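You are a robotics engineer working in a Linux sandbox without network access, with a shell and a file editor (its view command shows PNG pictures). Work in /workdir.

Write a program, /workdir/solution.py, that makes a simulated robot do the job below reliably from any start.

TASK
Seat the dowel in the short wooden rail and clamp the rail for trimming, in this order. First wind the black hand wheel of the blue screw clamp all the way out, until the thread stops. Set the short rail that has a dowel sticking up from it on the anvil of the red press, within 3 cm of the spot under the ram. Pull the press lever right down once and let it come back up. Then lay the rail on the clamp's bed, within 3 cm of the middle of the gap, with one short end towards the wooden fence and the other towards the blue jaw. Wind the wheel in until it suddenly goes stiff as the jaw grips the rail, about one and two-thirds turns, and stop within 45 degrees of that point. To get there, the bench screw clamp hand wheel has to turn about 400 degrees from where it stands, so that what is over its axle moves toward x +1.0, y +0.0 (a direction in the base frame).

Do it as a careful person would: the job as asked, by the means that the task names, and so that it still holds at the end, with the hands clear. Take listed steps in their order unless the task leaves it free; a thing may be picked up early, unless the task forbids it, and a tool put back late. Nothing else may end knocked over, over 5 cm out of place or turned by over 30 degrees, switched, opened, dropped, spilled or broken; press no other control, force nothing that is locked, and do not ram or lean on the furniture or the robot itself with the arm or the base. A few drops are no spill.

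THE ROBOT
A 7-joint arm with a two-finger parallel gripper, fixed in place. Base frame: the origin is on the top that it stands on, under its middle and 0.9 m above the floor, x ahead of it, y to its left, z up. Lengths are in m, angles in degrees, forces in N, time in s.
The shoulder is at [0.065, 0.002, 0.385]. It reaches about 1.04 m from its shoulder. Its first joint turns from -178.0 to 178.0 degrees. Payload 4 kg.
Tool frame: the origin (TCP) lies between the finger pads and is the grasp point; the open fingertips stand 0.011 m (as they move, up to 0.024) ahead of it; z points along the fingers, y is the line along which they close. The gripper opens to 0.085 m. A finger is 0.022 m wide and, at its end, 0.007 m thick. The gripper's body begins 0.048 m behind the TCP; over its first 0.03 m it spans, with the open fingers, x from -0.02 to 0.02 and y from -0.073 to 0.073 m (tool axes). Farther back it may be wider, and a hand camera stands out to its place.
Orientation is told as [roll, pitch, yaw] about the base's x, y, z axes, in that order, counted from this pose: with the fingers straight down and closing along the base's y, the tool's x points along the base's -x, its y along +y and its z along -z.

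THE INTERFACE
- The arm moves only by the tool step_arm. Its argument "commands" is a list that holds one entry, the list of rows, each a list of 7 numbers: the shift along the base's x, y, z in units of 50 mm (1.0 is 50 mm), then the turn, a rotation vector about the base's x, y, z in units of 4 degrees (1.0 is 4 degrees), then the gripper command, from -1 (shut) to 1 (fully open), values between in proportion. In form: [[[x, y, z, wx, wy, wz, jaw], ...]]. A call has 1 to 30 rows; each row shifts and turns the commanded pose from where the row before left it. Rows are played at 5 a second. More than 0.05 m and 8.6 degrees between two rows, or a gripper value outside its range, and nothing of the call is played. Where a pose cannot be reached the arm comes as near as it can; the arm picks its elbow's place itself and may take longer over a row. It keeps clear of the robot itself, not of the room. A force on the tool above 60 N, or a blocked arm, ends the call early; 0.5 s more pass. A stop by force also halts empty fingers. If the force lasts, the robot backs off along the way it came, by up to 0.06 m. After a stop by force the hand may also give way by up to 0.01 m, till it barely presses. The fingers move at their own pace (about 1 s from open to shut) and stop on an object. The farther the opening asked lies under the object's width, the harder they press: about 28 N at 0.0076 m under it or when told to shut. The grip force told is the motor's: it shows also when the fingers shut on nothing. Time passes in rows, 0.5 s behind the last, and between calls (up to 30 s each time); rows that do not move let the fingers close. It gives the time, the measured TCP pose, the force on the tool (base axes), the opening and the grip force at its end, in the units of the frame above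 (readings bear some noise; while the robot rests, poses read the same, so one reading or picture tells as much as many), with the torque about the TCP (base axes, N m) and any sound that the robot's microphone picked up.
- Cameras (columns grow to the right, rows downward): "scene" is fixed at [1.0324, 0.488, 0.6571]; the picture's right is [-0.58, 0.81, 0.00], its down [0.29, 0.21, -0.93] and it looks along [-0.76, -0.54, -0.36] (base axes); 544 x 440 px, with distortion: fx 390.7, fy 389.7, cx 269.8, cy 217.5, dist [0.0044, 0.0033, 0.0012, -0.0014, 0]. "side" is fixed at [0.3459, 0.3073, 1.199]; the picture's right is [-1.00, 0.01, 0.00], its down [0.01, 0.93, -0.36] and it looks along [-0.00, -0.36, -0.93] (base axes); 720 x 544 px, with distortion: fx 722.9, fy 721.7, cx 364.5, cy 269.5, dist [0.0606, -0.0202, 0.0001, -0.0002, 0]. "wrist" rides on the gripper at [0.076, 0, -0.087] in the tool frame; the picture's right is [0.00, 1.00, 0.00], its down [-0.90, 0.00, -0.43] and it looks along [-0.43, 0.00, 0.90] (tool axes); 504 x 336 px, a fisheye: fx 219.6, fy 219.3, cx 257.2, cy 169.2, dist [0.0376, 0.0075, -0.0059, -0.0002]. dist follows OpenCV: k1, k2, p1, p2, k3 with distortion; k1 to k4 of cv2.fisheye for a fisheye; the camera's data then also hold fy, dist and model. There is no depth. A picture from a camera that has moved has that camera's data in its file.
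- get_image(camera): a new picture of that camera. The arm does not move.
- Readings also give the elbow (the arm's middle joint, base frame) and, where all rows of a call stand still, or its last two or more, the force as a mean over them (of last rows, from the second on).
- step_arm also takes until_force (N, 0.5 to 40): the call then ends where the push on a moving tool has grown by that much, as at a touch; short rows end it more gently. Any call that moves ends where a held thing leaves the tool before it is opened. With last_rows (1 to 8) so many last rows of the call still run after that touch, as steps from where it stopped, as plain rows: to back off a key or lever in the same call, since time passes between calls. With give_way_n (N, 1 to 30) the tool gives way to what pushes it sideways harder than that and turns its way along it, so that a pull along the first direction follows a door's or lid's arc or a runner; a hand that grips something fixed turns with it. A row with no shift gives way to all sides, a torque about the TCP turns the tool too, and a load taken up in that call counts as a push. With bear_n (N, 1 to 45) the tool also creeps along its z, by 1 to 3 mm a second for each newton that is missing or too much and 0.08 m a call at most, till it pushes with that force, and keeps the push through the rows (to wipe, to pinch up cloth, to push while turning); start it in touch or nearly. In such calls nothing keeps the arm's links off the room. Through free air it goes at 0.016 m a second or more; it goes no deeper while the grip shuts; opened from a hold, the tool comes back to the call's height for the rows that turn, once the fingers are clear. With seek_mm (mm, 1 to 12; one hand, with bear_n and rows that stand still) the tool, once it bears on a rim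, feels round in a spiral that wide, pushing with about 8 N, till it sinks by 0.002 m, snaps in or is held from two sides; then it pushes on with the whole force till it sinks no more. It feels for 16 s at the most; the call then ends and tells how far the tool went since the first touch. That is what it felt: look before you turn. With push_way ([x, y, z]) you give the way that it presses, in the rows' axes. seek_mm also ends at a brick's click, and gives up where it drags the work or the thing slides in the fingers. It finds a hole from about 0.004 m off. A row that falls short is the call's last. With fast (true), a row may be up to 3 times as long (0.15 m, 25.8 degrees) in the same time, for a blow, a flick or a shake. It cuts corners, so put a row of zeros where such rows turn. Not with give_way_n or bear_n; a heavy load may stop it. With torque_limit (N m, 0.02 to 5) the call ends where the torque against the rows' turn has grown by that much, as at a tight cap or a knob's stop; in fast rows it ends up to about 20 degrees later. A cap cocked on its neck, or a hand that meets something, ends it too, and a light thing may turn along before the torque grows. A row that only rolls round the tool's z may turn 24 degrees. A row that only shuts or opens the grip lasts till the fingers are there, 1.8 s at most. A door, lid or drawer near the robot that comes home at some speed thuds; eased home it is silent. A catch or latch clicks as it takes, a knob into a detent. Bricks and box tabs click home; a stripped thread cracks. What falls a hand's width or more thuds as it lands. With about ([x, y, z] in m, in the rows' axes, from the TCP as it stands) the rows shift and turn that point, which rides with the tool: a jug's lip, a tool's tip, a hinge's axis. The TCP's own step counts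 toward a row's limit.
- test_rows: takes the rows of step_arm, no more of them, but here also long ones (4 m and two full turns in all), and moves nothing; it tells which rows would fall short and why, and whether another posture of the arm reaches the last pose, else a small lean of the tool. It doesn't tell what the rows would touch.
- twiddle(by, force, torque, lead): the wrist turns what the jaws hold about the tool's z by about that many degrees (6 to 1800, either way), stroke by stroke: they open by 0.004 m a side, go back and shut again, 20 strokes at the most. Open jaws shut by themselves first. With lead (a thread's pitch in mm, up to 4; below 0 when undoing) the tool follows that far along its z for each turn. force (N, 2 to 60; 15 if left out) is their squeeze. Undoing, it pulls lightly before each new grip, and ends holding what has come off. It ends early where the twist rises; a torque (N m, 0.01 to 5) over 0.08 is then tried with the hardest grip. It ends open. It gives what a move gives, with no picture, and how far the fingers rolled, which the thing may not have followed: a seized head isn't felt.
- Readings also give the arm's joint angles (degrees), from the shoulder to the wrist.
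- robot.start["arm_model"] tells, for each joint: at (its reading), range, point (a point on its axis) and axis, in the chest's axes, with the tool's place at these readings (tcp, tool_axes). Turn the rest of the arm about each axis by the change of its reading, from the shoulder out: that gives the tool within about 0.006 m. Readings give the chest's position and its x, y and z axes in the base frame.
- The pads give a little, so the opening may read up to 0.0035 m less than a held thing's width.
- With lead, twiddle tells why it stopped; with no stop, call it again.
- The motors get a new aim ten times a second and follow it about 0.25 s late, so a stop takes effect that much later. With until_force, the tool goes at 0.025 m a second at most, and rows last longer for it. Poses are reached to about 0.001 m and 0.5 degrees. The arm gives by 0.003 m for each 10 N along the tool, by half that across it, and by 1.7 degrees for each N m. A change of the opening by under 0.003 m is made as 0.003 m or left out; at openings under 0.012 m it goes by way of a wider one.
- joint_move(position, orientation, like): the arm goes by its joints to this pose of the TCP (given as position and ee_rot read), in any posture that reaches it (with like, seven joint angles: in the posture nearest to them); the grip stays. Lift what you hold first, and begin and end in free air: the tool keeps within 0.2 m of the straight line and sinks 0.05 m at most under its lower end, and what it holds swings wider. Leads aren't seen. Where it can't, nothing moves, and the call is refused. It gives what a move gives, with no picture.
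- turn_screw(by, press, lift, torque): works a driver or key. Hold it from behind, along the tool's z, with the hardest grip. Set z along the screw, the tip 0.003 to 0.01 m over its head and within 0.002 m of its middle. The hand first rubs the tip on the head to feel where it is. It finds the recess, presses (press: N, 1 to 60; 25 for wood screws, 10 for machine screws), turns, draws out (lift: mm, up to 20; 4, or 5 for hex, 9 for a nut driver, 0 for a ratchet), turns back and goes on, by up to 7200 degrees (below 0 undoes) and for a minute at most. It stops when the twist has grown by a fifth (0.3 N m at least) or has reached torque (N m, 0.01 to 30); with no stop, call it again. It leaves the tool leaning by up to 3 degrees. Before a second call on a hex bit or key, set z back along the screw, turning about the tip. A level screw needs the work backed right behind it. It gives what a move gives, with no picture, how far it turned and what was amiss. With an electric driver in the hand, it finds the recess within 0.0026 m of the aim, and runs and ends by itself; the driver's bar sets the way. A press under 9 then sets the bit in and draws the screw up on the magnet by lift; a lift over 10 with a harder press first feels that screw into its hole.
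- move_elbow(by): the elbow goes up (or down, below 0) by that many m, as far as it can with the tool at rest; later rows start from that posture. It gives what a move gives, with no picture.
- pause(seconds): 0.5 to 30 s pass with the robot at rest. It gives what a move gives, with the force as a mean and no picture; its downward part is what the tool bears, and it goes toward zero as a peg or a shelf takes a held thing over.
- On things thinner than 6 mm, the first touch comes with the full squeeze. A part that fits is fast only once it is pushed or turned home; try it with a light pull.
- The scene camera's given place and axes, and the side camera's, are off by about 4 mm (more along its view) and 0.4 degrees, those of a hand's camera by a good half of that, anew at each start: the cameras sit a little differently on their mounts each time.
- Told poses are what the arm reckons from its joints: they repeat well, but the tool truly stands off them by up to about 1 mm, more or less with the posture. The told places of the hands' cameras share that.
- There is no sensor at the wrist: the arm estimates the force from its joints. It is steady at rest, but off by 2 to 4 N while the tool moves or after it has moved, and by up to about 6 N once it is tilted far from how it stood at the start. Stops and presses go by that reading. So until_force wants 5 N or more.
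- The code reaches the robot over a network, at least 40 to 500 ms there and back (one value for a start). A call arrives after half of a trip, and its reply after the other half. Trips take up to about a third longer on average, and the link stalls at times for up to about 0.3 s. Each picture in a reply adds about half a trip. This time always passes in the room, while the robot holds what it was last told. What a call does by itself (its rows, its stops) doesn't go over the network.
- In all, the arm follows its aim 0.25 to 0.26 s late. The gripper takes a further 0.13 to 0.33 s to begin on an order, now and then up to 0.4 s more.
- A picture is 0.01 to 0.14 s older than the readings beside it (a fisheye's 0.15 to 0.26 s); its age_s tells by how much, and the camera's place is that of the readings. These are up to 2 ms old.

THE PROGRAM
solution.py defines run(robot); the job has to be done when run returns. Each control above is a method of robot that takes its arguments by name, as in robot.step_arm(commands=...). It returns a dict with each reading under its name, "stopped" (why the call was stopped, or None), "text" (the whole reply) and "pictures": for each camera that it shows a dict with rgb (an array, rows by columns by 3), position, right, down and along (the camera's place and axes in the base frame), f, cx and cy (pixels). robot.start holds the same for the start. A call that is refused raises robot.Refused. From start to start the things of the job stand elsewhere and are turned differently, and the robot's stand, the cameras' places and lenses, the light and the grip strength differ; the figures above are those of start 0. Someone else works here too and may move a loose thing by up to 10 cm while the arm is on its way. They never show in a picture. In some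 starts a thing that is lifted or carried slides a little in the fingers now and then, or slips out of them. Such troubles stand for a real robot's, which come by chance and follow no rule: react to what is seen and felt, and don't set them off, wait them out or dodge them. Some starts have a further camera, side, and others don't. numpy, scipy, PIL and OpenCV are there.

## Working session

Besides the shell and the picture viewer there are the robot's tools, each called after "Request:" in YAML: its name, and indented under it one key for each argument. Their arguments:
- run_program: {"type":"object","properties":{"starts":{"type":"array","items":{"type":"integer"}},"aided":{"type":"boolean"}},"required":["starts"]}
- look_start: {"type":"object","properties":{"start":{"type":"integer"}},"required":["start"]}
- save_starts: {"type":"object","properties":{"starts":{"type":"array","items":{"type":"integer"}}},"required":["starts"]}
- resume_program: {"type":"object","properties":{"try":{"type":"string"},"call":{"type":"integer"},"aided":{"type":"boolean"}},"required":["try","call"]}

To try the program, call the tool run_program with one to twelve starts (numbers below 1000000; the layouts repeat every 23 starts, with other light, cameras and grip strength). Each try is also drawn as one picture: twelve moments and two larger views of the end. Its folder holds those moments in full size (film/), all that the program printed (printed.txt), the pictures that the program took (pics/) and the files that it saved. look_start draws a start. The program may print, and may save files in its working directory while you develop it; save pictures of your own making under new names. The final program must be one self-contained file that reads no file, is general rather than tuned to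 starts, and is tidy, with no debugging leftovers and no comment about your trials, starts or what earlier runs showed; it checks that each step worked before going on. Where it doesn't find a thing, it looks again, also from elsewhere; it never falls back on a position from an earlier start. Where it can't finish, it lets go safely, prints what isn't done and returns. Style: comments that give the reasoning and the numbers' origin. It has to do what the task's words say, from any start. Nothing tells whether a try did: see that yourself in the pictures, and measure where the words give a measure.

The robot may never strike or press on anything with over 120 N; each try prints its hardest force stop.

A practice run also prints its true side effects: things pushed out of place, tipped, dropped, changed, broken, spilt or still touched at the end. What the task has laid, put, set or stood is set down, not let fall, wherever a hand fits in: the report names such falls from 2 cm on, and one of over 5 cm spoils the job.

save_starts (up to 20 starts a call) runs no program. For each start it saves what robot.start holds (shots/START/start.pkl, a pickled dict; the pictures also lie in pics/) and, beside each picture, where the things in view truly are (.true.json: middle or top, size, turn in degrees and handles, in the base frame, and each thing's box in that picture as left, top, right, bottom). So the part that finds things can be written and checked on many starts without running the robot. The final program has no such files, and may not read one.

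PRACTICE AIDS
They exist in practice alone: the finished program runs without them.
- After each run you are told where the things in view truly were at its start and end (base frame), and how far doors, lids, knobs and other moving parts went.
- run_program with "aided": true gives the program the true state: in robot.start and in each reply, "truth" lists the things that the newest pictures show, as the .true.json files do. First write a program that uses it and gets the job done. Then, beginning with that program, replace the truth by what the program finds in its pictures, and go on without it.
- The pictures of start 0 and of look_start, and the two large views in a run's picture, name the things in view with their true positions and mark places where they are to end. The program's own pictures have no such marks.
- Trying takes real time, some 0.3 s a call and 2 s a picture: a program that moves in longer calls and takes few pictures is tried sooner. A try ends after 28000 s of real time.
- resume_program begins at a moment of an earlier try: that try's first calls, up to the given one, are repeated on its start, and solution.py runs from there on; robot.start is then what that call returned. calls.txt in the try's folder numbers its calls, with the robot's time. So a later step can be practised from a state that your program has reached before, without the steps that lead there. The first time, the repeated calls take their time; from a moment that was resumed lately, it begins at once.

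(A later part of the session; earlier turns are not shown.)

```bash
cd /workdir; mkdir -p dev; cat > dev/tr.py <<'E'
import pickle,json,glob,numpy as np
def truth(i):
    T={}
    for c in ['side','scene','wrist']:
        try: d=json.load(open(f'/workdir/shots/{i}/pics/000_{c}.true.json'))
        except: continue
        for t in d['things']: T.setdefault(t['name'],t)
    return T
def start(i): return pickle.load(open(f'/workdir/shots/{i}/start.pkl','rb'))
if __name__=='__main__':
  for i in range(40):
    T=truth(i)
    print(i)
    for n,t in T.items():
        print('   ',n,{k:v for k,v in t.items() if k not in('name','box','moves')})
E
python3 dev/tr.py | head -170
```

```text
0
    bench screw clamp hand wheel {'centre': [0.297, 0.142, 0.04], 'handles': [[0.28, 0.171, 0.025]], 'axis': [0.0, -1.0, 0.0], 'pivot': [0.3, 0.141, 0.042], 'now': 400.0, 'shut_open': [0.0, 1800.0]}
    rail with a started dowel {'centre': [0.474, -0.128, 0.015], 'size': [0.11, 0.06, 0.03], 'yaw': 90.0, 'tilt': 0, 'foot_top_z': [0.0, 0.03]}
    press anvil {'top': [0.6, -0.12, 0.03], 'size': [0.13, 0.08], 'yaw': 180.0}
    dowel press lever {'centre': [0.551, -0.165, 0.348], 'handles': [[0.55, -0.177, 0.44]], 'axis': [-1.0, 0.0, 0.0], 'pivot': [0.55, -0.15, 0.23], 'now': -0.0, 'shut_open': [0.0, 100.0]}
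    clamp bed {'top': [0.3, -0.165, 0.018], 'size': [0.2, 0.104], 'yaw': 180.0}
    dowel press ram {'centre': [0.6, -0.12, 0.22], 'axis': [0.0, 0.0, -1.0], 'now': -0.0, 'shut_open': [0.0, 0.056]}
1
    bench screw clamp hand wheel {'centre': [0.297, 0.142, 0.04], 'handles': [[0.28, 0.171, 0.025]], 'axis': [0.0, -1.0, 0.0], 'pivot': [0.3, 0.141, 0.042], 'now': 400.0, 'shut_open': [0.0, 1800.0]}
    rail with a started dowel {'centre': [0.56, 0.045, 0.015], 'size': [0.11, 0.06, 0.03], 'yaw': 90.0, 'tilt': 0, 'foot_top_z': [0.0, 0.03]}
    press anvil {'top': [0.6, -0.12, 0.03], 'size': [0.13, 0.08], 'yaw': 180.0}
    dowel press lever {'centre': [0.551, -0.165, 0.348], 'handles': [[0.55, -0.177, 0.44]], 'axis': [-1.0, 0.0, 0.0], 'pivot': [0.55, -0.15, 0.23], 'now': -0.0, 'shut_open': [0.0, 100.0]}
    clamp bed {'top': [0.3, -0.165, 0.018], 'size': [0.2, 0.104], 'yaw': 180.0}
    tile levelling wedge {'centre': [0.162, -0.481, 0.516], 'size': [0.018, 0.06, 0.016], 'yaw': 177.0, 'tilt': 0, 'foot_top_z': [0.508, 0.524]}
    mending plate {'centre': [0.164, -0.485, 0.436], 'size': [0.016, 0.064, 0.002], 'yaw': 179.0, 'tilt': 0, 'foot_top_z': [0.435, 0.437]}
    second left screw drawer {'centre': [0.146, -0.515, 0.525], 'handles': [[0.146, -0.432, 0.54]], 'axis': [0.0, 1.0, 0.0], 'now': 0.0, 'shut_open': [0.0, 0.125]}
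    top left screw drawer {'centre': [0.146, -0.515, 0.598], 'handles': [[0.146, -0.432, 0.613]], 'axis': [0.0, 1.0, 0.0], 'now': 0.0, 'shut_open': [0.0, 0.125]}
    third left screw drawer {'centre': [0.146, -0.515, 0.452], 'handles': [[0.146, -0.432, 0.467]], 'axis': [0.0, 1.0, 0.0], 'now': 0.0, 'shut_open': [0.0, 0.125]}
    brass cabinet knob {'centre': [0.061, -0.469, 0.521], 'size': [0.032, 0.032, 0.026], 'yaw': -162.0, 'tilt': 0, 'foot_top_z': [0.508, 0.534]}
    lag screw {'centre': [0.164, -0.485, 0.369], 'size': [0.017, 0.047, 0.015], 'yaw': 177.0, 'tilt': 1, 'foot_top_z': [0.361, 0.376]}
    magnetic catch {'centre': [0.052, -0.462, 0.441], 'size': [0.046, 0.014, 0.013], 'yaw': 179.0, 'tilt': 0, 'foot_top_z': [0.435, 0.448]}
    bottom left screw drawer {'centre': [0.146, -0.515, 0.379], 'handles': [[0.146, -0.432, 0.394]], 'axis': [0.0, 1.0, 0.0], 'now': 0.0, 'shut_open': [0.0, 0.125]}
2
    bench screw clamp hand wheel {'centre': [0.11, 0.311, 0.04], 'handles': [[0.077, 0.319, 0.025]], 'axis': [0.71, -0.71, 0.0], 'pivot': [0.112, 0.312, 0.042], 'now': 400.0, 'shut_open': [0.0, 1800.0]}
    rail with a started dowel {'centre': [0.415, 0.217, 0.015], 'size': [0.11, 0.06, 0.03], 'yaw': 135.0, 'tilt': 0, 'foot_top_z': [0.0, 0.03]}
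    press anvil {'top': [0.509, 0.339, 0.03], 'size': [0.13, 0.08], 'yaw': -135.0}
    dowel press lever {'centre': [0.506, 0.272, 0.348], 'handles': [[0.514, 0.264, 0.44]], 'axis': [-0.71, -0.71, 0.0], 'pivot': [0.495, 0.283, 0.23], 'now': -0.0, 'shut_open': [0.0, 100.0]}
    clamp bed {'top': [0.329, 0.095, 0.018], 'size': [0.2, 0.104], 'yaw': -135.0}
    tile levelling wedge {'centre': [0.454, -0.225, 0.516], 'size': [0.018, 0.06, 0.016], 'yaw': -138.0, 'tilt': 0, 'foot_top_z': [0.508, 0.524]}
    mending plate {'centre': [0.46, -0.227, 0.436], 'size': [0.016, 0.064, 0.002], 'yaw': -136.0, 'tilt': 0, 'foot_top_z': [0.435, 0.437]}
    second left screw drawer {'centre': [0.467, -0.261, 0.525], 'handles': [[0.408, -0.203, 0.54]], 'axis': [-0.71, 0.71, 0.0], 'now': 0.0, 'shut_open': [0.0, 0.125]}
    top left screw drawer {'centre': [0.467, -0.261, 0.598], 'handles': [[0.408, -0.203, 0.613]], 'axis': [-0.71, 0.71, 0.0], 'now': 0.0, 'shut_open': [0.0, 0.125]}
    third left screw drawer {'centre': [0.467, -0.261, 0.452], 'handles': [[0.408, -0.203, 0.467]], 'axis': [-0.71, 0.71, 0.0], 'now': 0.0, 'shut_open': [0.0, 0.125]}
    brass cabinet knob {'centre': [0.375, -0.288, 0.521], 'size': [0.032, 0.032, 0.026], 'yaw': -117.0, 'tilt': 0, 'foot_top_z': [0.508, 0.534]}
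    lag screw {'centre': [0.458, -0.227, 0.369], 'size': [0.017, 0.047, 0.015], 'yaw': -138.0, 'tilt': 1, 'foot_top_z': [0.361, 0.376]}
    magnetic catch {'centre': [0.364, -0.29, 0.441], 'size': [0.046, 0.014, 0.013], 'yaw': -136.0, 'tilt': 0, 'foot_top_z': [0.435, 0.448]}
    bottom left screw drawer {'centre': [0.467, -0.261, 0.379], 'handles': [[0.408, -0.203, 0.394]], 'axis': [-0.71, 0.71, 0.0], 'now': 0.0, 'shut_open': [0.0, 0.125]}
3
    bench screw clamp hand wheel {'centre': [0.11, 0.311, 0.04], 'handles': [[0.077, 0.319, 0.025]], 'axis': [0.71, -0.71, 0.0], 'pivot': [0.112, 0.312, 0.042], 'now': 400.0, 'shut_open': [0.0, 1800.0]}
    rail with a started dowel {'centre': [0.371, 0.383, 0.015], 'size': [0.11, 0.06, 0.03], 'yaw': 135.0, 'tilt': 0, 'foot_top_z': [0.0, 0.03]}
    press anvil {'top': [0.509, 0.339, 0.03], 'size': [0.13, 0.08], 'yaw': -135.0}
    dowel press lever {'centre': [0.506, 0.272, 0.348], 'handles': [[0.514, 0.264, 0.44]], 'axis': [-0.71, -0.71, 0.0], 'pivot': [0.495, 0.283, 0.23], 'now': -0.0, 'shut_open': [0.0, 100.0]}
    clamp bed {'top': [0.329, 0.095, 0.018], 'size': [0.2, 0.104], 'yaw': -135.0}
4
    bench screw clamp hand wheel {'centre': [0.11, 0.311, 0.04], 'handles': [[0.077, 0.319, 0.025]], 'axis': [0.71, -0.71, 0.0], 'pivot': [0.112, 0.312, 0.042], 'now': 400.0, 'shut_open': [0.0, 1800.0]}
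    rail with a started dowel {'centre': [0.51, 0.534, 0.015], 'size': [0.11, 0.06, 0.03], 'yaw': 135.0, 'tilt': 0, 'foot_top_z': [0.0, 0.03]}
    press anvil {'top': [0.509, 0.339, 0.03], 'size': [0.13, 0.08], 'yaw': -135.0}
    dowel press lever {'centre': [0.506, 0.272, 0.348], 'handles': [[0.514, 0.264, 0.44]], 'axis': [-0.71, -0.71, 0.0], 'pivot': [0.495, 0.283, 0.23], 'now': -0.0, 'shut_open': [0.0, 100.0]}
    clamp bed {'top': [0.329, 0.095, 0.018], 'size': [0.2, 0.104], 'yaw': -135.0}
    dowel press ram {'centre': [0.509, 0.339, 0.22], 'axis': [0.0, 0.0, -1.0], 'now': -0.0, 'shut_open': [0.0, 0.056]}
    tile levelling wedge {'centre': [0.454, -0.225, 0.516], 'size': [0.018, 0.06, 0.016], 'yaw': -138.0, 'tilt': 0, 'foot_top_z': [0.508, 0.524]}
    mending plate {'centre': [0.46, -0.227, 0.436], 'size': [0.016, 0.064, 0.002], 'yaw': -136.0, 'tilt': 0, 'foot_top_z': [0.435, 0.437]}
5
    bench screw clamp hand wheel {'centre': [0.11, 0.311, 0.04], 'handles': [[0.077, 0.319, 0.025]], 'axis': [0.71, -0.71, 0.0], 'pivot': [0.112, 0.312, 0.042], 'now': 400.0, 'shut_open': [0.0, 1800.0]}
    rail with a started dowel {'centre': [0.568, 0.488, 0.015], 'size': [0.11, 0.06, 0.03], 'yaw': 135.0, 'tilt': 0, 'foot_top_z': [0.0, 0.03]}
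    press anvil {'top': [0.509, 0.339, 0.03], 'size': [0.13, 0.08], 'yaw': -135.0}
    dowel press lever {'centre': [0.506, 0.272, 0.348], 'handles': [[0.514, 0.264, 0.44]], 'axis': [-0.71, -0.71, 0.0], 'pivot': [0.495, 0.283, 0.23], 'now': -0.0, 'shut_open': [0.0, 100.0]}
    clamp bed {'top': [0.329, 0.095, 0.018], 'size': [0.2, 0.104], 'yaw': -135.0}
    tile levelling wedge {'centre': [0.454, -0.225, 0.516], 'size': [0.018, 0.06, 0.016], 'yaw': -138.0, 'tilt': 0, 'foot_top_z': [0.508, 0.524]}
    top left screw drawer {'centre': [0.467, -0.261, 0.598], 'handles': [[0.408, -0.203, 0.613]], 'axis': [-0.71, 0.71, 0.0], 'now': 0.0, 'shut_open': [0.0, 0.125]}
    mending plate {'centre': [0.46, -0.227, 0.436], 'size': [0.016, 0.064, 0.002], 'yaw': -136.0, 'tilt': 0, 'foot_top_z': [0.435, 0.437]}
    second left screw drawer {'centre': [0.467, -0.261, 0.525], 'handles': [[0.408, -0.203, 0.54]], 'axis': [-0.71, 0.71, 0.0], 'now': 0.0, 'shut_open': [0.0, 0.125]}
    brass cabinet knob {'centre': [0.375, -0.288, 0.521], 'size': [0.032, 0.032, 0.026], 'yaw': -117.0, 'tilt': 0, 'foot_top_z': [0.508, 0.534]}
    third left screw drawer {'centre': [0.467, -0.261, 0.452], 'handles': [[0.408, -0.203, 0.467]], 'axis': [-0.71, 0.71, 0.0], 'now': 0.0, 'shut_open': [0.0, 0.125]}
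6
    bench screw clamp hand wheel {'centre': [0.11, 0.311, 0.04], 'handles': [[0.077, 0.319, 0.025]], 'axis': [0.71, -0.71, 0.0], 'pivot': [0.112, 0.312, 0.042], 'now': 400.0, 'shut_open': [0.0, 1800.0]}
    rail with a started dowel {'centre': [0.41, 0.263, 0.015], 'size': [0.11, 0.06, 0.03], 'yaw': 135.0, 'tilt': 0, 'foot_top_z': [0.0, 0.03]}
    press anvil {'top': [0.509, 0.339, 0.03], 'size': [0.13, 0.08], 'yaw': -135.0}
    dowel press lever {'centre': [0.506, 0.272, 0.348], 'handles': [[0.514, 0.264, 0.44]], 'axis': [-0.71, -0.71, 0.0], 'pivot': [0.495, 0.283, 0.23], 'now': -0.0, 'shut_open': [0.0, 100.0]}
    clamp bed {'top': [0.329, 0.095, 0.018], 'size': [0.2, 0.104], 'yaw': -135.0}
7
    bench screw clamp hand wheel {'centre': [0.297, 0.142, 0.04], 'handles': [[0.28, 0.171, 0.025]], 'axis': [0.0, -1.0, 0.0], 'pivot': [0.3, 0.141, 0.042], 'now': 400.0, 'shut_open': [0.0, 1800.0]}
    rail with a started dowel {'centre': [0.636, 0.009, 0.015], 'size': [0.11, 0.06, 0.03], 'yaw': 90.0, 'tilt': 0, 'foot_top_z': [0.0, 0.03]}
    press anvil {'top': [0.6, -0.12, 0.03], 'size': [0.13, 0.08], 'yaw': 180.0}
    dowel press lever {'centre': [0.551, -0.165, 0.348], 'handles': [[0.55, -0.177, 0.44]], 'axis': [-1.0, 0.0, 0.0], 'pivot': [0.55, -0.15, 0.23], 'now': -0.0, 'shut_open': [0.0, 100.0]}
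    clamp bed {'top': [0.3, -0.165, 0.018], 'size': [0.2, 0.104], 'yaw': 180.0}
8
    bench screw clamp hand wheel {'centre': [0.297, 0.142, 0.04], 'handles': [[0.28, 0.171, 0.025]], 'axis': [0.0, -1.0, 0.0], 'pivot': [0.3, 0.141, 0.042], 'now': 400.0, 'shut_open': [0.0, 1800.0]}
    rail with a started dowel {'centre': [0.392, 0.068, 0.015], 'size': [0.11, 0.06, 0.03], 'yaw': 90.0, 'tilt': 0, 'foot_top_z': [0.0, 0.03]}
    press anvil {'top': [0.6, -0.12, 0.03], 'size': [0.13, 0.08], 'yaw': 180.0}
    dowel press lever {'centre': [0.551, -0.165, 0.348], 'handles': [[0.55, -0.177, 0.44]], 'axis': [-1.0, 0.0, 0.0], 'pivot': [0.55, -0.15, 0.23], 'now': -0.0, 'shut_open': [0.0, 100.0]}
    clamp bed {'top': [0.3, -0.165, 0.018], 'size': [0.2, 0.104], 'yaw': 180.0}
    dowel press ram {'centre': [0.6, -0.12, 0.22], 'axis': [0.0, 0.0, -1.0], 'now': -0.0, 'shut_open': [0.0, 0.056]}
9
    bench screw clamp hand wheel {'centre': [0.311, -0.11, 0.04], 'handles': [[0.319, -0.077, 0.025]], 'axis': [-0.71, -0.71, 0.0], 'pivot': [0.312, -0.112, 0.042], 'now': 400.0, 'shut_open': [0.0, 1800.0]}
    rail with a started dowel {'centre': [0.48, -0.449, 0.015], 'size': [0.11, 0.06, 0.03], 'yaw': 45.0, 'tilt': 0, 'foot_top_z': [0.0, 0.03]}
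    press anvil {'top': [0.339, -0.509, 0.03], 'size': [0.13, 0.08], 'yaw': 135.0}
    dowel press lever {'centre': [0.272, -0.506, 0.348], 'handles': [[0.264, -0.514, 0.44]], 'axis': [-0.71, 0.71, 0.0], 'pivot': [0.283, -0.495, 0.23], 'now': -0.0, 'shut_open': [0.0, 100.0]}
    clamp bed {'top': [0.095, -0.329, 0.018], 'size': [0.2, 0.104], 'yaw': 135.0}
    dowel press ram {'centre': [0.339, -0.509, 0.22], 'axis': [0.0, 0.0, -1.0], 'now': -0.0, 'shut_open': [0.0, 0.056]}
10
    bench screw clamp hand wheel {'centre': [0.11, 0.311, 0.04], 'handles': [[0.077, 0.319, 0.025]], 'axis': [0.71, -0.71, 0.0], 'pivot': [0.112, 0.312, 0.042], 'now': 400.0, 'shut_open': [0.0, 1800.0]}
    rail with a started dowel {'centre': [0.596, 0.466, 0.015], 'size': [0.11, 0.06, 0.03], 'yaw': 135.0, 'tilt': 0, 'foot_top_z': [0.0, 0.03]}
    press anvil {'top': [0.509, 0.339, 0.03], 'size': [0.13, 0.08], 'yaw': -135.0}
    dowel press lever {'centre': [0.506, 0.272, 0.348], 'handles': [[0.514, 0.264, 0.44]], 'axis': [-0.71, -0.71, 0.0], 'pivot': [0.495, 0.283, 0.23], 'now': -0.0, 'shut_open': [0.0, 100.0]}
    clamp bed {'top': [0.329, 0.095, 0.018], 'size': [0.2, 0.104], 'yaw': -135.0}
11
    bench screw clamp hand wheel {'centre': [0.11, 0.311, 0.04], 'handles': [[0.077, 0.319, 0.025]], 'axis': [0.71, -0.71, 0.0], 'pivot': [0.112, 0.312, 0.042], 'now': 400.0, 'shut_open': [0.0, 1800.0]}
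    rail with a started dowel {'centre': [0.593, 0.459, 0.015], 'size': [0.11, 0.06, 0.03], 'yaw': 135.0, 'tilt': 0, 'foot_top_z': [0.0, 0.03]}
    press anvil {'top': [0.509, 0.339, 0.03], 'size': [0.13, 0.08], 'yaw': -135.0}
    dowel press lever {'centre': [0.506, 0.272, 0.348], 'handles': [[0.514, 0.264, 0.44]], 'axis': [-0.71, -0.71, 0.0], 'pivot': [0.495, 0.283, 0.23], 'now': -0.0, 'shut_open': [0.0, 100.0]}
    clamp bed {'top': [0.329, 0.095, 0.018], 'size': [0.2, 0.104], 'yaw': -135.0}
12
    bench screw clamp hand wheel {'centre': [0.297, 0.142, 0.04], 'handles': [[0.28, 0.171, 0.025]], 'axis': [0.0, -1.0, 0.0], 'pivot': [0.3, 0.141, 0.042], 'now': 400.0, 'shut_open': [0.0, 1800.0]}
    rail with a started dowel {'centre': [0.475, 0.035, 0.015], 'size': [0.11, 0.06, 0.03], 'yaw': 90.0, 'tilt': 0, 'foot_top_z': [0.0, 0.03]}
    press anvil {'top': [0.6, -0.12, 0.03], 'size': [0.13, 0.08], 'yaw': 180.0}
    dowel press lever {'centre': [0.551, -0.165, 0.348], 'handles': [[0.55, -0.177, 0.44]], 'axis': [-1.0, 0.0, 0.0], 'pivot': [0.55, -0.15, 0.23], 'now': -0.0, 'shut_open': [0.0, 100.0]}
    clamp bed {'top': [0.3, -0.165, 0.018], 'size': [0.2, 0.104], 'yaw': 180.0}
    mending plate {'centre': [0.164, -0.485, 0.436], 'size': [0.016, 0.064, 0.002], 'yaw': 179.0, 'tilt': 0, 'foot_top_z': [0.435, 0.437]}
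    top left screw drawer {'centre': [0.146, -0.515, 0.598], 'handles': [[0.146, -0.432, 0.613]], 'axis': [0.0, 1.0, 0.0], 'now': 0.0, 'shut_open': [0.0, 0.125]}
    second left screw drawer {'centre': [0.146, -0.515, 0.525], 'handles': [[0.146, -0.432, 0.54]], 'axis': [0.0, 1.0, 0.0], 'now': 0.0, 'shut_open': [0.0, 0.125]}
    brass cabinet knob {'centre': [0.061, -0.469, 0.521], 'size': [0.032, 0.032, 0.026], 'yaw': -162.0, 'tilt': 0, 'foot_top_z': [0.508, 0.534]}
    third left screw drawer {'centre': [0.146, -0.515, 0.452], 'handles': [[0.146, -0.432, 0.467]], 'axis': [0.0, 1.0, 0.0], 'now': 0.0, 'shut_open': [0.0, 0.125]}
    lag screw {'centre': [0.164, -0.485, 0.369], 'size': [0.017, 0.047, 0.015], 'yaw': 177.0, 'tilt': 1, 'foot_top_z': [0.361, 0.376]}
    magnetic catch {'centre': [0.052, -0.462, 0.441], 'size': [0.046, 0.014, 0.013], 'yaw': 179.0, 'tilt': 0, 'foot_top_z': [0.435, 0.448]}
    bottom left screw drawer {'centre': [0.146, -0.515, 0.379], 'handles': [[0.146, -0.432, 0.394]], 'axis': [0.0, 1.0, 0.0], 'now': 0.0, 'shut_open': [0.0, 0.125]}
    hex nut {'centre': [0.068, -0.464, 0.367], 'size': [0.022, 0.019, 0.011], 'yaw': -169.0, 'tilt': 0, 'foot_top_z': [0.362, 0.373]}
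13
    bench screw clamp hand wheel {'centre': [0.311, -0.109, 0.04], 'handles': [[0.319, -0.077, 0.025]], 'axis': [-0.71, -0.71, 0.0], 'pivot': [0.312, -0.112, 0.042], 'now': 400.0, 'shut_open': [0.0, 1800.0]}
    rail with a started dowel {'centre': [0.485, -0.382, 0.015], 'size': [0.11, 0.06, 0.03], 'yaw': 45.0, 'tilt': 0, 'foot_top_z': [0.0, 0.03]}
    press anvil {'top': [0.34, -0.509, 0.03], 'size': [0.13, 0.08], 'yaw': 135.0}
    dowel press lever {'centre': [0.273, -0.506, 0.348], 'handles': [[0.264, -0.514, 0.44]], 'axis': [-0.71, 0.71, 0.0], 'pivot': [0.283, -0.495, 0.23], 'now': -0.0, 'shut_open': [0.0, 100.0]}
    clamp bed {'top': [0.096, -0.329, 0.018], 'size': [0.2, 0.104], 'yaw': 135.0}
14
    bench screw clamp hand wheel {'centre': [0.11, 0.311, 0.04], 'handles': [[0.077, 0.319, 0.025]], 'axis': [0.71, -0.71, 0.0], 'pivot': [0.112, 0.312, 0.042], 'now': 400.0, 'shut_open': [0.0, 1800.0]}
    rail with a started dowel {'centre': [0.313, 0.416, 0.015], 'size': [0.11, 0.06, 0.03], 'yaw': 135.0, 'tilt': 0, 'foot_top_z': [0.0, 0.03]}
    press anvil {'top': [0.509, 0.339, 0.03], 'size': [0.13, 0.08], 'yaw': -135.0}
    dowel press lever {'centre': [0.506, 0.272, 0.348], 'handles': [[0.514, 0.264, 0.44]], 'axis': [-0.71, -0.71, 0.0], 'pivot': [0.495, 0.283, 0.23], 'now': -0.0, 'shut_open': [0.0, 100.0]}
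    clamp bed {'top': [0.329, 0.095, 0.018], 'size': [0.2, 0.104], 'yaw': -135.0}
    dowel press ram {'centre': [0.509, 0.339, 0.22], 'axis': [0.0, 0.0, -1.0], 'now': -0.0, 'shut_open': [0.0, 0.056]}
    tile levelling wedge {'centre': [0.454, -0.225, 0.516], 'size': [0.018, 0.06, 0.016], 'yaw': -138.0, 'tilt': 0, 'foot_top_z': [0.508, 0.524]}
15
    bench screw clamp hand wheel {'centre': [0.11, 0.311, 0.04], 'handles': [[0.077, 0.319, 0.025]], 'axis': [0.71, -0.71, 0.0], 'pivot': [0.112, 0.312, 0.042], 'now': 400.0, 'shut_open': [0.0, 1800.0]}
    rail with a started dowel {'centre': [0.57, 0.452, 0.015], 'size': [0.11, 0.06, 0.03], 'yaw': 135.0, 'tilt': 0, 'foot_top_z': [0.0, 0.03]}
    press anvil {'top': [0.509, 0.339, 0.03], 'size': [0.13, 0.08], 'yaw': -135.0}
    dowel press lever {'centre': [0.506, 0.272, 0.348], 'handles': [[0.514, 0.264, 0.44]], 'axis': [-0.71, -0.71, 0.0], 'pivot': [0.495, 0.283, 0.23], 'now': -0.0, 'shut_open': [0.0, 100.0]}
    clamp bed {'top': [0.329, 0.095, 0.018], 'size': [0.2, 0.104], 'yaw': -135.0}
    dowel press ram {'centre': [0.509, 0.339, 0.22], 'axis': [0.0, 0.0, -1.0], 'now': -0.0, 'shut_open': [0.0, 0.056]}
16
    bench screw clamp hand wheel {'centre': [0.11, 0.311, 0.04], 'handles': [[0.077, 0.319, 0.025]], 'axis': [0.71, -0.71, 0.0], 'pivot': [0.112, 0.312, 0.042], 'now': 400.0, 'shut_open': [0.0, 1800.0]}
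    rail with a started dowel {'centre': [0.355, 0.362, 0.015], 'size': [0.11, 0.06, 0.03], 'yaw': 135.0, 'tilt': 0, 'foot_top_z': [0.0, 0.03]}
    press anvil {'top': [0.509, 0.339, 0.03], 'size': [0.13, 0.08], 'yaw': -135.0}
    dowel press lever {'centre': [0.506, 0.272, 0.348], 'handles': [[0.514, 0.264, 0.44]], 'axis': [-0.71, -0.71, 0.0], 'pivot': [0.495, 0.283, 0.23], 'now': -0.0, 'shut_open': [0.0, 100.0]}
    clamp bed {'top': [0.329, 0.095, 0.018], 'size': [0.2, 0.104], 'yaw': -135.0}
    dowel press ram {'centre': [0.509, 0.339, 0.22], 'axis': [0.0, 0.0, -1.0], 'now': -0.0, 'shut_open': [0.0, 0.056]}
17
    bench screw clamp hand wheel {'centre': [0.11, 0.311, 0.04], 'handles': [[0.077, 0.319, 0.025]], 'axis': [0.71, -0.71, 0.0], 'pivot': [0.112, 0.312, 0.042], 'now': 400.0, 'shut_open': [0.0, 1800.0]}
    rail with a started dowel {'centre': [0.362, 0.392, 0.015], 'size': [0.11, 0.06, 0.03], 'yaw': 135.0, 'tilt': 0, 'foot_top_z': [0.0, 0.03]}
    press anvil {'top': [0.509, 0.339, 0.03], 'size': [0.13, 0.08], 'yaw': -135.0}
    dowel press lever {'centre': [0.506, 0.272, 0.348], 'handles': [[0.514, 0.264, 0.44]], 'axis': [-0.71, -0.71, 0.0], 'pivot': [0.495, 0.283, 0.23], 'now': -0.0, 'shut_open': [0.0, 100.0]}
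    clamp bed {'top': [0.329, 0.095, 0.018], 'size': [0.2, 0.104], 'yaw': -135.0}
18
    bench screw clamp hand wheel {'centre': [0.11, 0.311, 0.04], 'handles': [[0.077, 0.319, 0.025]], 'axis': [0.71, -0.71, 0.0], 'pivot': [0.112, 0.312, 0.042], 'now': 400.0, 'shut_open': [0.0, 1800.0]}
    rail with a started dowel {'centre': [0.309, 0.35, 0.015], 'size': [0.11, 0.06, 0.03], 'yaw': 135.0, 'tilt': 0, 'foot_top_z': [0.0, 0.03]}
    press anvil {'top': [0.509, 0.339, 0.03], 'size': [0.13, 0.08], 'yaw': -135.0}
    dowel press lever {'centre': [0.506, 0.272, 0.348], 'handles': [[0.514, 0.264, 0.44]], 'axis': [-0.71, -0.71, 0.0], 'pivot': [0.495, 0.283, 0.23], 'now': -0.0, 'shut_open': [0.0, 100.0]}
    clamp bed {'top': [0.329, 0.095, 0.018], 'size': [0.2, 0.104], 'yaw': -135.0}
19
    bench screw clamp hand wheel {'centre': [0.11, 0.311, 0.04], 'handles': [[0.077, 0.319, 0.025]], 'axis': [0.71, -0.71, 0.0], 'pivot': [0.112, 0.312, 0.042], 'now': 400.0, 'shut_open': [0.0, 1800.0]}
    rail with a started dowel {'centre': [0.219, 0.313, 0.015], 'size': [0.11, 0.06, 0.03], 'yaw': 135.0, 'tilt': 0, 'foot_top_z': [0.0, 0.03]}
    press anvil {'top': [0.509, 0.339, 0.03], 'size': [0.13, 0.08], 'yaw': -135.0}
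    dowel press lever {'centre': [0.506, 0.272, 0.348], 'handles': [[0.514, 0.264, 0.44]], 'axis': [-0.71, -0.71, 0.0], 'pivot': [0.495, 0.283, 0.23], 'now': -0.0, 'shut_open': [0.0, 100.0]}
    clamp bed {'top': [0.329, 0.095, 0.018], 'size': [0.2, 0.104], 'yaw': -135.0}
20
    bench screw clamp hand wheel {'centre': [0.11, 0.311, 0.04], 'handles': [[0.077, 0.319, 0.025]], 'axis': [0.71, -0.71, 0.0], 'pivot': [0.112, 0.312, 0.042], 'now': 400.0, 'shut_open': [0.0, 1800.0]}
    rail with a started dowel {'centre': [0.318, 0.431, 0.015], 'size': [0.11, 0.06, 0.03], 'yaw': 135.0, 'tilt': 0, 'foot_top_z': [0.0, 0.03]}
    press anvil {'top': [0.509, 0.339, 0.03], 'size': [0.13, 0.08], 'yaw': -135.0}
    dowel press lever {'centre': [0.506, 0.272, 0.348], 'handles': [[0.514, 0.264, 0.44]], 'axis': [-0.71, -0.71, 0.0], 'pivot': [0.495, 0.283, 0.23], 'now': -0.0, 'shut_open': [0.0, 100.0]}
    clamp bed {'top': [0.329, 0.095, 0.018], 'size': [0.2, 0.104], 'yaw': -135.0}
    tile levelling wedge {'centre': [0.454, -0.225, 0.516], 'size': [0.018, 0.06, 0.016], 'yaw': -138.0, 'tilt': 0, 'foot_top_z': [0.508, 0.524]}Traceback (most recent call last):
  File "/workdir/dev/tr.py", line 15, in <module>
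    print('   ',n,{k:v for k,v in t.items() if k not in('name','box','moves')})
    ~~~~~^^^^^^^^^^^^^^^^^^^^^^^^^^^^^^^^^^^^^^^^^^^^^^^^^^^^^^^^^^^^^^^^^^^^^^
BrokenPipeError: [Errno 32] Broken pipe
```

```bash
cd /workdir; python3 -c "
import cv2,numpy as np,sys
sys.path.insert(0,'dev')
from tr import *
for cam,n,cols in [('side',12,4),('scene',12,4),('wrist',12,4)]:
  for g in range(2):
    ims=[]
    for i in range(g*n,g*n+n):
        im=start(i)['pictures'][cam]['rgb'][:,:,::-1].copy()
        im=cv2.resize(im,(500,int(500*im.shape[0]/im.shape[1])),interpolation=cv2.INTER_AREA)
        cv2.putText(im,str(i),(5,25),0,0.8,(0,255,255),2)
        ims.append(im)
    cv2.imwrite(f'dev/m_{cam}{g}.png',np.vstack([np.hstack(ims[r:r+cols]) for r in range(0,n,cols)]))
"
```

```text
(no output)
```

```bash
cd /workdir; cat > dev/lay.py <<'E'
from tr import *
for i in range(40):
    T=truth(i); s=start(i)
    b=T['clamp bed']; a=np.radians(b['yaw']-180); R=np.array([[np.cos(a),np.sin(a)],[-np.sin(a),np.cos(a)]])
    f=lambda p:(R@np.array(p[:2])).round(3)
    r=T.get('rail with a started dowel')
    print(i,round(np.degrees(a)%360),'bed',f(b['top']),'anvil',f(T['press anvil']['top']) if 'press anvil' in T else None,'rail',(f(r['centre']),r['centre'][2],round((r['yaw']-np.degrees(a))%360)) if r else None,'tcp',f(s['position']),'scene',f(s['pictures']['scene']['position']),'side',f(s['pictures']['side']['position']), T['bench screw clamp hand wheel']['now'], s['joint angles'])
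E
cd dev; python3 lay.py
```

```text
0 0 bed [ 0.3   -0.165] anvil [ 0.6  -0.12] rail (array([ 0.474, -0.128]), 0.015, 90) tcp [ 0.376 -0.001] scene [1.032 0.488] side [0.346 0.307] 400.0 [107.1, -24.5, 71.5, 80.8, 24.2, 106.0, 149.6]
1 0 bed [ 0.3   -0.165] anvil [ 0.6  -0.12] rail (array([0.56 , 0.045]), 0.015, 90) tcp [ 0.324 -0.191] scene [0.374 0.814] side [ 0.621 -0.025] 400.0 [-16.9, 1.8, 20.3, 78.4, -0.6, 99.9, -142.9]
2 45 bed [ 0.3   -0.165] anvil [ 0.6  -0.12] rail (array([ 0.447, -0.14 ]), 0.015, 90) tcp [ 0.324 -0.192] scene [0.943 0.607] side [0.397 0.274] 400.0 [20.7, 1.1, 3.9, 79.0, 0.0, 99.9, 163.3]
3 45 bed [ 0.3   -0.165] anvil [ 0.6  -0.12] rail (array([0.533, 0.008]), 0.015, 90) tcp [0.323 0.193] scene [1.006 0.591] side [ 0.401 -0.344] 400.0 [58.0, 10.2, -34.4, 70.7, 5.8, 100.8, 89.1]
4 45 bed [ 0.3   -0.165] anvil [ 0.6  -0.12] rail (array([0.738, 0.017]), 0.015, 90) tcp [ 0.432 -0.158] scene [0.855 0.733] side [0.309 0.129] 400.0 [12.2, 15.1, -23.9, 63.7, 6.2, 102.3, 146.0]
5 45 bed [ 0.3   -0.165] anvil [ 0.6  -0.12] rail (array([ 0.747, -0.057]), 0.015, 90) tcp [ 0.345 -0.149] scene [0.53  0.856] side [0.43  0.104] 400.0 [13.7, 4.4, -13.4, 64.0, 1.1, 111.7, 153.4]
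6 45 bed [ 0.3   -0.165] anvil [ 0.6  -0.12] rail (array([ 0.476, -0.104]), 0.015, 90) tcp [0.285 0.245] scene [0.031 0.839] side [0.442 0.294] 400.0 [56.2, 15.1, -54.8, 68.6, 12.7, 102.1, 72.9]
7 0 bed [ 0.3   -0.165] anvil [ 0.6  -0.12] rail (array([0.636, 0.009]), 0.015, 90) tcp [0.367 0.086] scene [ 1.14  -0.313] side [0.529 0.141] 400.0 [121.8, -19.0, 77.4, 74.9, 19.6, 108.3, 141.2]
8 0 bed [ 0.3   -0.165] anvil [ 0.6  -0.12] rail (array([0.392, 0.068]), 0.015, 90) tcp [ 0.365 -0.089] scene [0.808 0.667] side [0.396 0.338] 400.0 [-1.1, 0.7, 15.7, 79.4, -0.2, 99.9, -163.2]
9 315 bed [ 0.3   -0.165] anvil [ 0.6  -0.12] rail (array([0.657, 0.022]), 0.015, 90) tcp [0.375 0.035] scene [1.05  0.546] side [0.277 0.321] 400.0 [-21.2, 2.5, 27.0, 77.6, -1.1, 99.9, -131.8]
10 45 bed [ 0.3   -0.165] anvil [ 0.6  -0.12] rail (array([ 0.751, -0.092]), 0.015, 90) tcp [0.31  0.213] scene [0.964 0.719] side [0.467 0.306] 400.0 [55.0, 12.5, -44.9, 69.8, 8.9, 101.4, 82.2]
11 45 bed [ 0.3   -0.165] anvil [ 0.6  -0.12] rail (array([ 0.744, -0.095]), 0.015, 90) tcp [0.364 0.095] scene [0.969 0.629] side [0.539 0.301] 400.0 [71.1, 5.4, 3.7, 74.4, -0.4, 100.3, 112.5]
12 0 bed [ 0.3   -0.165] anvil [ 0.6  -0.12] rail (array([0.475, 0.035]), 0.015, 90) tcp [ 0.328 -0.183] scene [1.029 0.49 ] side [0.529 0.085] 400.0 [-14.7, 2.2, 21.4, 73.8, -0.9, 104.0, -144.1]
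13 315 bed [ 0.301 -0.165] anvil [ 0.6  -0.12] rail (array([0.613, 0.073]), 0.015, 90) tcp [0.336 0.171] scene [0.04 1.19] side [ 0.048 -0.113] 400.0 [-5.8, 0.9, 16.3, 79.2, -0.3, 99.8, -157.8]
14 45 bed [ 0.3   -0.165] anvil [ 0.6  -0.12] rail (array([0.515, 0.073]), 0.015, 90) tcp [ 0.439 -0.136] scene [0.152 0.837] side [0.492 0.087] 400.0 [18.1, 15.0, -19.9, 63.5, 5.2, 102.3, 143.7]
15 45 bed [ 0.3   -0.165] anvil [ 0.6  -0.12] rail (array([ 0.723, -0.083]), 0.015, 90) tcp [0.368 0.078] scene [1.164 0.354] side [0.566 0.296] 400.0 [68.7, 5.0, 4.1, 74.8, -0.4, 100.2, 115.4]
16 45 bed [ 0.3   -0.165] anvil [ 0.6  -0.12] rail (array([0.507, 0.005]), 0.015, 90) tcp [0.373 0.049] scene [0.561 0.793] side [ 0.3   -0.275] 400.0 [63.6, 4.5, 3.8, 75.4, -0.3, 100.1, 120.1]
17 45 bed [ 0.3   -0.165] anvil [ 0.6  -0.12] rail (array([0.533, 0.021]), 0.015, 90) tcp [0.307 0.223] scene [0.005 0.817] side [ 0.386 -0.36 ] 400.0 [54.7, 14.1, -48.4, 69.3, 10.1, 101.6, 79.1]
18 45 bed [ 0.3   -0.165] anvil [ 0.6  -0.12] rail (array([0.466, 0.029]), 0.015, 90) tcp [0.353 0.13 ] scene [0.638 0.807] side [ 0.367 -0.367] 400.0 [77.1, 6.2, 3.9, 73.5, -0.4, 100.3, 106.8]
19 45 bed [ 0.3   -0.165] anvil [ 0.6  -0.12] rail (array([0.376, 0.066]), 0.015, 90) tcp [0.244 0.286] scene [0.47  0.905] side [0.337 0.24 ] 400.0 [59.0, 23.6, -75.3, 66.7, 23.9, 105.6, 53.6]
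20 45 bed [ 0.3   -0.165] anvil [ 0.6  -0.12] rail (array([0.53, 0.08]), 0.015, 90) tcp [ 0.323 -0.194] scene [0.708 0.721] side [ 0.441 -0.081] 400.0 [20.1, 1.1, 3.7, 79.0, -0.1, 99.9, 163.6]
21 0 bed [ 0.3   -0.165] anvil [ 0.6  -0.12] rail (array([0.471, 0.007]), 0.015, 90) tcp [ 0.368 -0.08 ] scene [0.406 0.846] side [ 0.25  -0.345] 400.0 [14.1, 1.9, 30.6, 70.9, -1.0, 107.5, -163.7]
22 45 bed [ 0.3   -0.165] anvil [ 0.6  -0.12] rail (array([0.694, 0.066]), 0.015, 90) tcp [0.3   0.228] scene [0.592 0.883] side [ 0.378 -0.103] 400.0 [57.4, 12.9, -45.9, 69.3, 9.4, 101.4, 79.2]
23 0 bed [ 0.3   -0.165] anvil [ 0.6  -0.12] rail (array([ 0.474, -0.128]), 0.015, 90) tcp [ 0.326 -0.188] scene [-0.157  0.718] side [0.174 0.158] 400.0 [-14.2, 2.5, 23.0, 72.9, -1.0, 104.8, -143.1]
24 0 bed [ 0.3   -0.165] anvil [ 0.6  -0.12] rail (array([0.56 , 0.045]), 0.015, 90) tcp [0.368 0.081] scene [0.032 0.78 ] side [ 0.336 -0.203] 400.0 [117.8, -19.1, 76.1, 80.7, 19.1, 103.2, 141.9]
25 45 bed [ 0.3   -0.165] anvil [ 0.6  -0.12] rail (array([ 0.447, -0.14 ]), 0.015, 90) tcp [ 0.314 -0.207] scene [0.521 0.813] side [0.158 0.005] 400.0 [117.0, -19.3, 75.8, 80.6, 19.4, 103.6, 142.6]
26 45 bed [ 0.3   -0.165] anvil [ 0.6  -0.12] rail (array([0.533, 0.008]), 0.015, 90) tcp [ 0.299 -0.229] scene [0.655 0.784] side [ 0.229 -0.088] 400.0 [119.6, -23.4, 73.2, 73.4, 24.2, 111.7, 141.6]
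27 45 bed [ 0.3   -0.165] anvil [ 0.6  -0.12] rail (array([0.738, 0.017]), 0.015, 90) tcp [0.335 0.171] scene [0.17  0.846] side [0.499 0.345] 400.0 [58.2, 8.8, -28.3, 71.5, 4.3, 100.6, 94.4]
28 45 bed [ 0.3   -0.165] anvil [ 0.6  -0.12] rail (array([ 0.747, -0.057]), 0.015, 90) tcp [ 0.335 -0.172] scene [0.026 0.779] side [0.5   0.018] 400.0 [123.4, -17.5, 78.0, 80.4, 17.5, 102.8, 138.0]
29 45 bed [ 0.3   -0.165] anvil [ 0.6  -0.12] rail (array([ 0.476, -0.104]), 0.015, 90) tcp [0.284 0.247] scene [1.023 0.587] side [0.409 0.337] 400.0 [56.0, 15.6, -55.8, 68.5, 13.1, 102.2, 72.1]
30 0 bed [ 0.3   -0.165] anvil [ 0.6  -0.12] rail (array([0.636, 0.009]), 0.015, 90) tcp [0.355 0.124] scene [0.008 0.78 ] side [0.202 0.047] 400.0 [124.9, -17.0, 78.6, 80.3, 17.0, 102.6, 137.0]
31 0 bed [ 0.3   -0.165] anvil [ 0.6  -0.12] rail (array([0.392, 0.068]), 0.015, 90) tcp [ 0.36  -0.108] scene [0.854 0.701] side [0.313 0.055] 400.0 [-5.3, 0.8, 15.1, 79.2, -0.2, 99.9, -159.6]
32 315 bed [ 0.301 -0.165] anvil [ 0.6  -0.12] rail (array([0.657, 0.022]), 0.015, 90) tcp [0.344 0.154] scene [1.141 0.441] side [ 0.222 -0.041] 400.0 [-12.2, 1.2, 13.4, 79.0, -0.5, 99.8, -154.5]
33 45 bed [ 0.3   -0.165] anvil [ 0.6  -0.12] rail (array([ 0.751, -0.092]), 0.015, 90) tcp [0.367 0.083] scene [-0.035  1.13 ] side [0.081 0.051] 400.0 [69.0, 5.1, 3.5, 74.6, -0.2, 100.2, 114.3]
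34 45 bed [ 0.3   -0.165] anvil [ 0.6  -0.12] rail (array([ 0.745, -0.094]), 0.015, 90) tcp [ 0.281 -0.25 ] scene [0.911 0.712] side [0.071 0.049] 400.0 [-62.6, 21.8, -98.6, 77.7, 22.3, 104.6, 149.2]
35 0 bed [ 0.3   -0.165] anvil [ 0.6  -0.12] rail (array([0.475, 0.035]), 0.015, 90) tcp [0.294 0.235] scene [0.977 0.632] side [0.414 0.227] 400.0 [47.6, 2.9, 3.0, 77.2, -0.2, 100.0, 135.3]
36 315 bed [ 0.3   -0.165] anvil [ 0.6  -0.12] rail (array([0.613, 0.071]), 0.015, 90) tcp [0.453 0.052] scene [0.48  0.847] side [0.47  0.303] 400.0 [-29.7, 14.3, 20.5, 64.1, -5.1, 102.5, -131.5]
37 45 bed [ 0.3   -0.165] anvil [ 0.6  -0.12] rail (array([0.515, 0.073]), 0.015, 90) tcp [0.368 0.077] scene [0.029 0.797] side [ 0.258 -0.106] 400.0 [68.5, 5.0, 4.1, 74.9, -0.4, 100.2, 115.6]
38 45 bed [ 0.3   -0.165] anvil [ 0.6  -0.12] rail (array([ 0.723, -0.083]), 0.015, 90) tcp [0.352 0.132] scene [0.362 0.89 ] side [0.554 0.288] 400.0 [77.5, 6.2, 4.0, 73.5, -0.4, 100.4, 106.3]
39 45 bed [ 0.3   -0.165] anvil [ 0.6  -0.12] rail (array([0.507, 0.005]), 0.015, 90) tcp [0.366 0.085] scene [0.11  0.797] side [ 0.305 -0.281] 400.0 [71.0, 5.2, 5.4, 74.6, -0.5, 100.2, 114.3]
```

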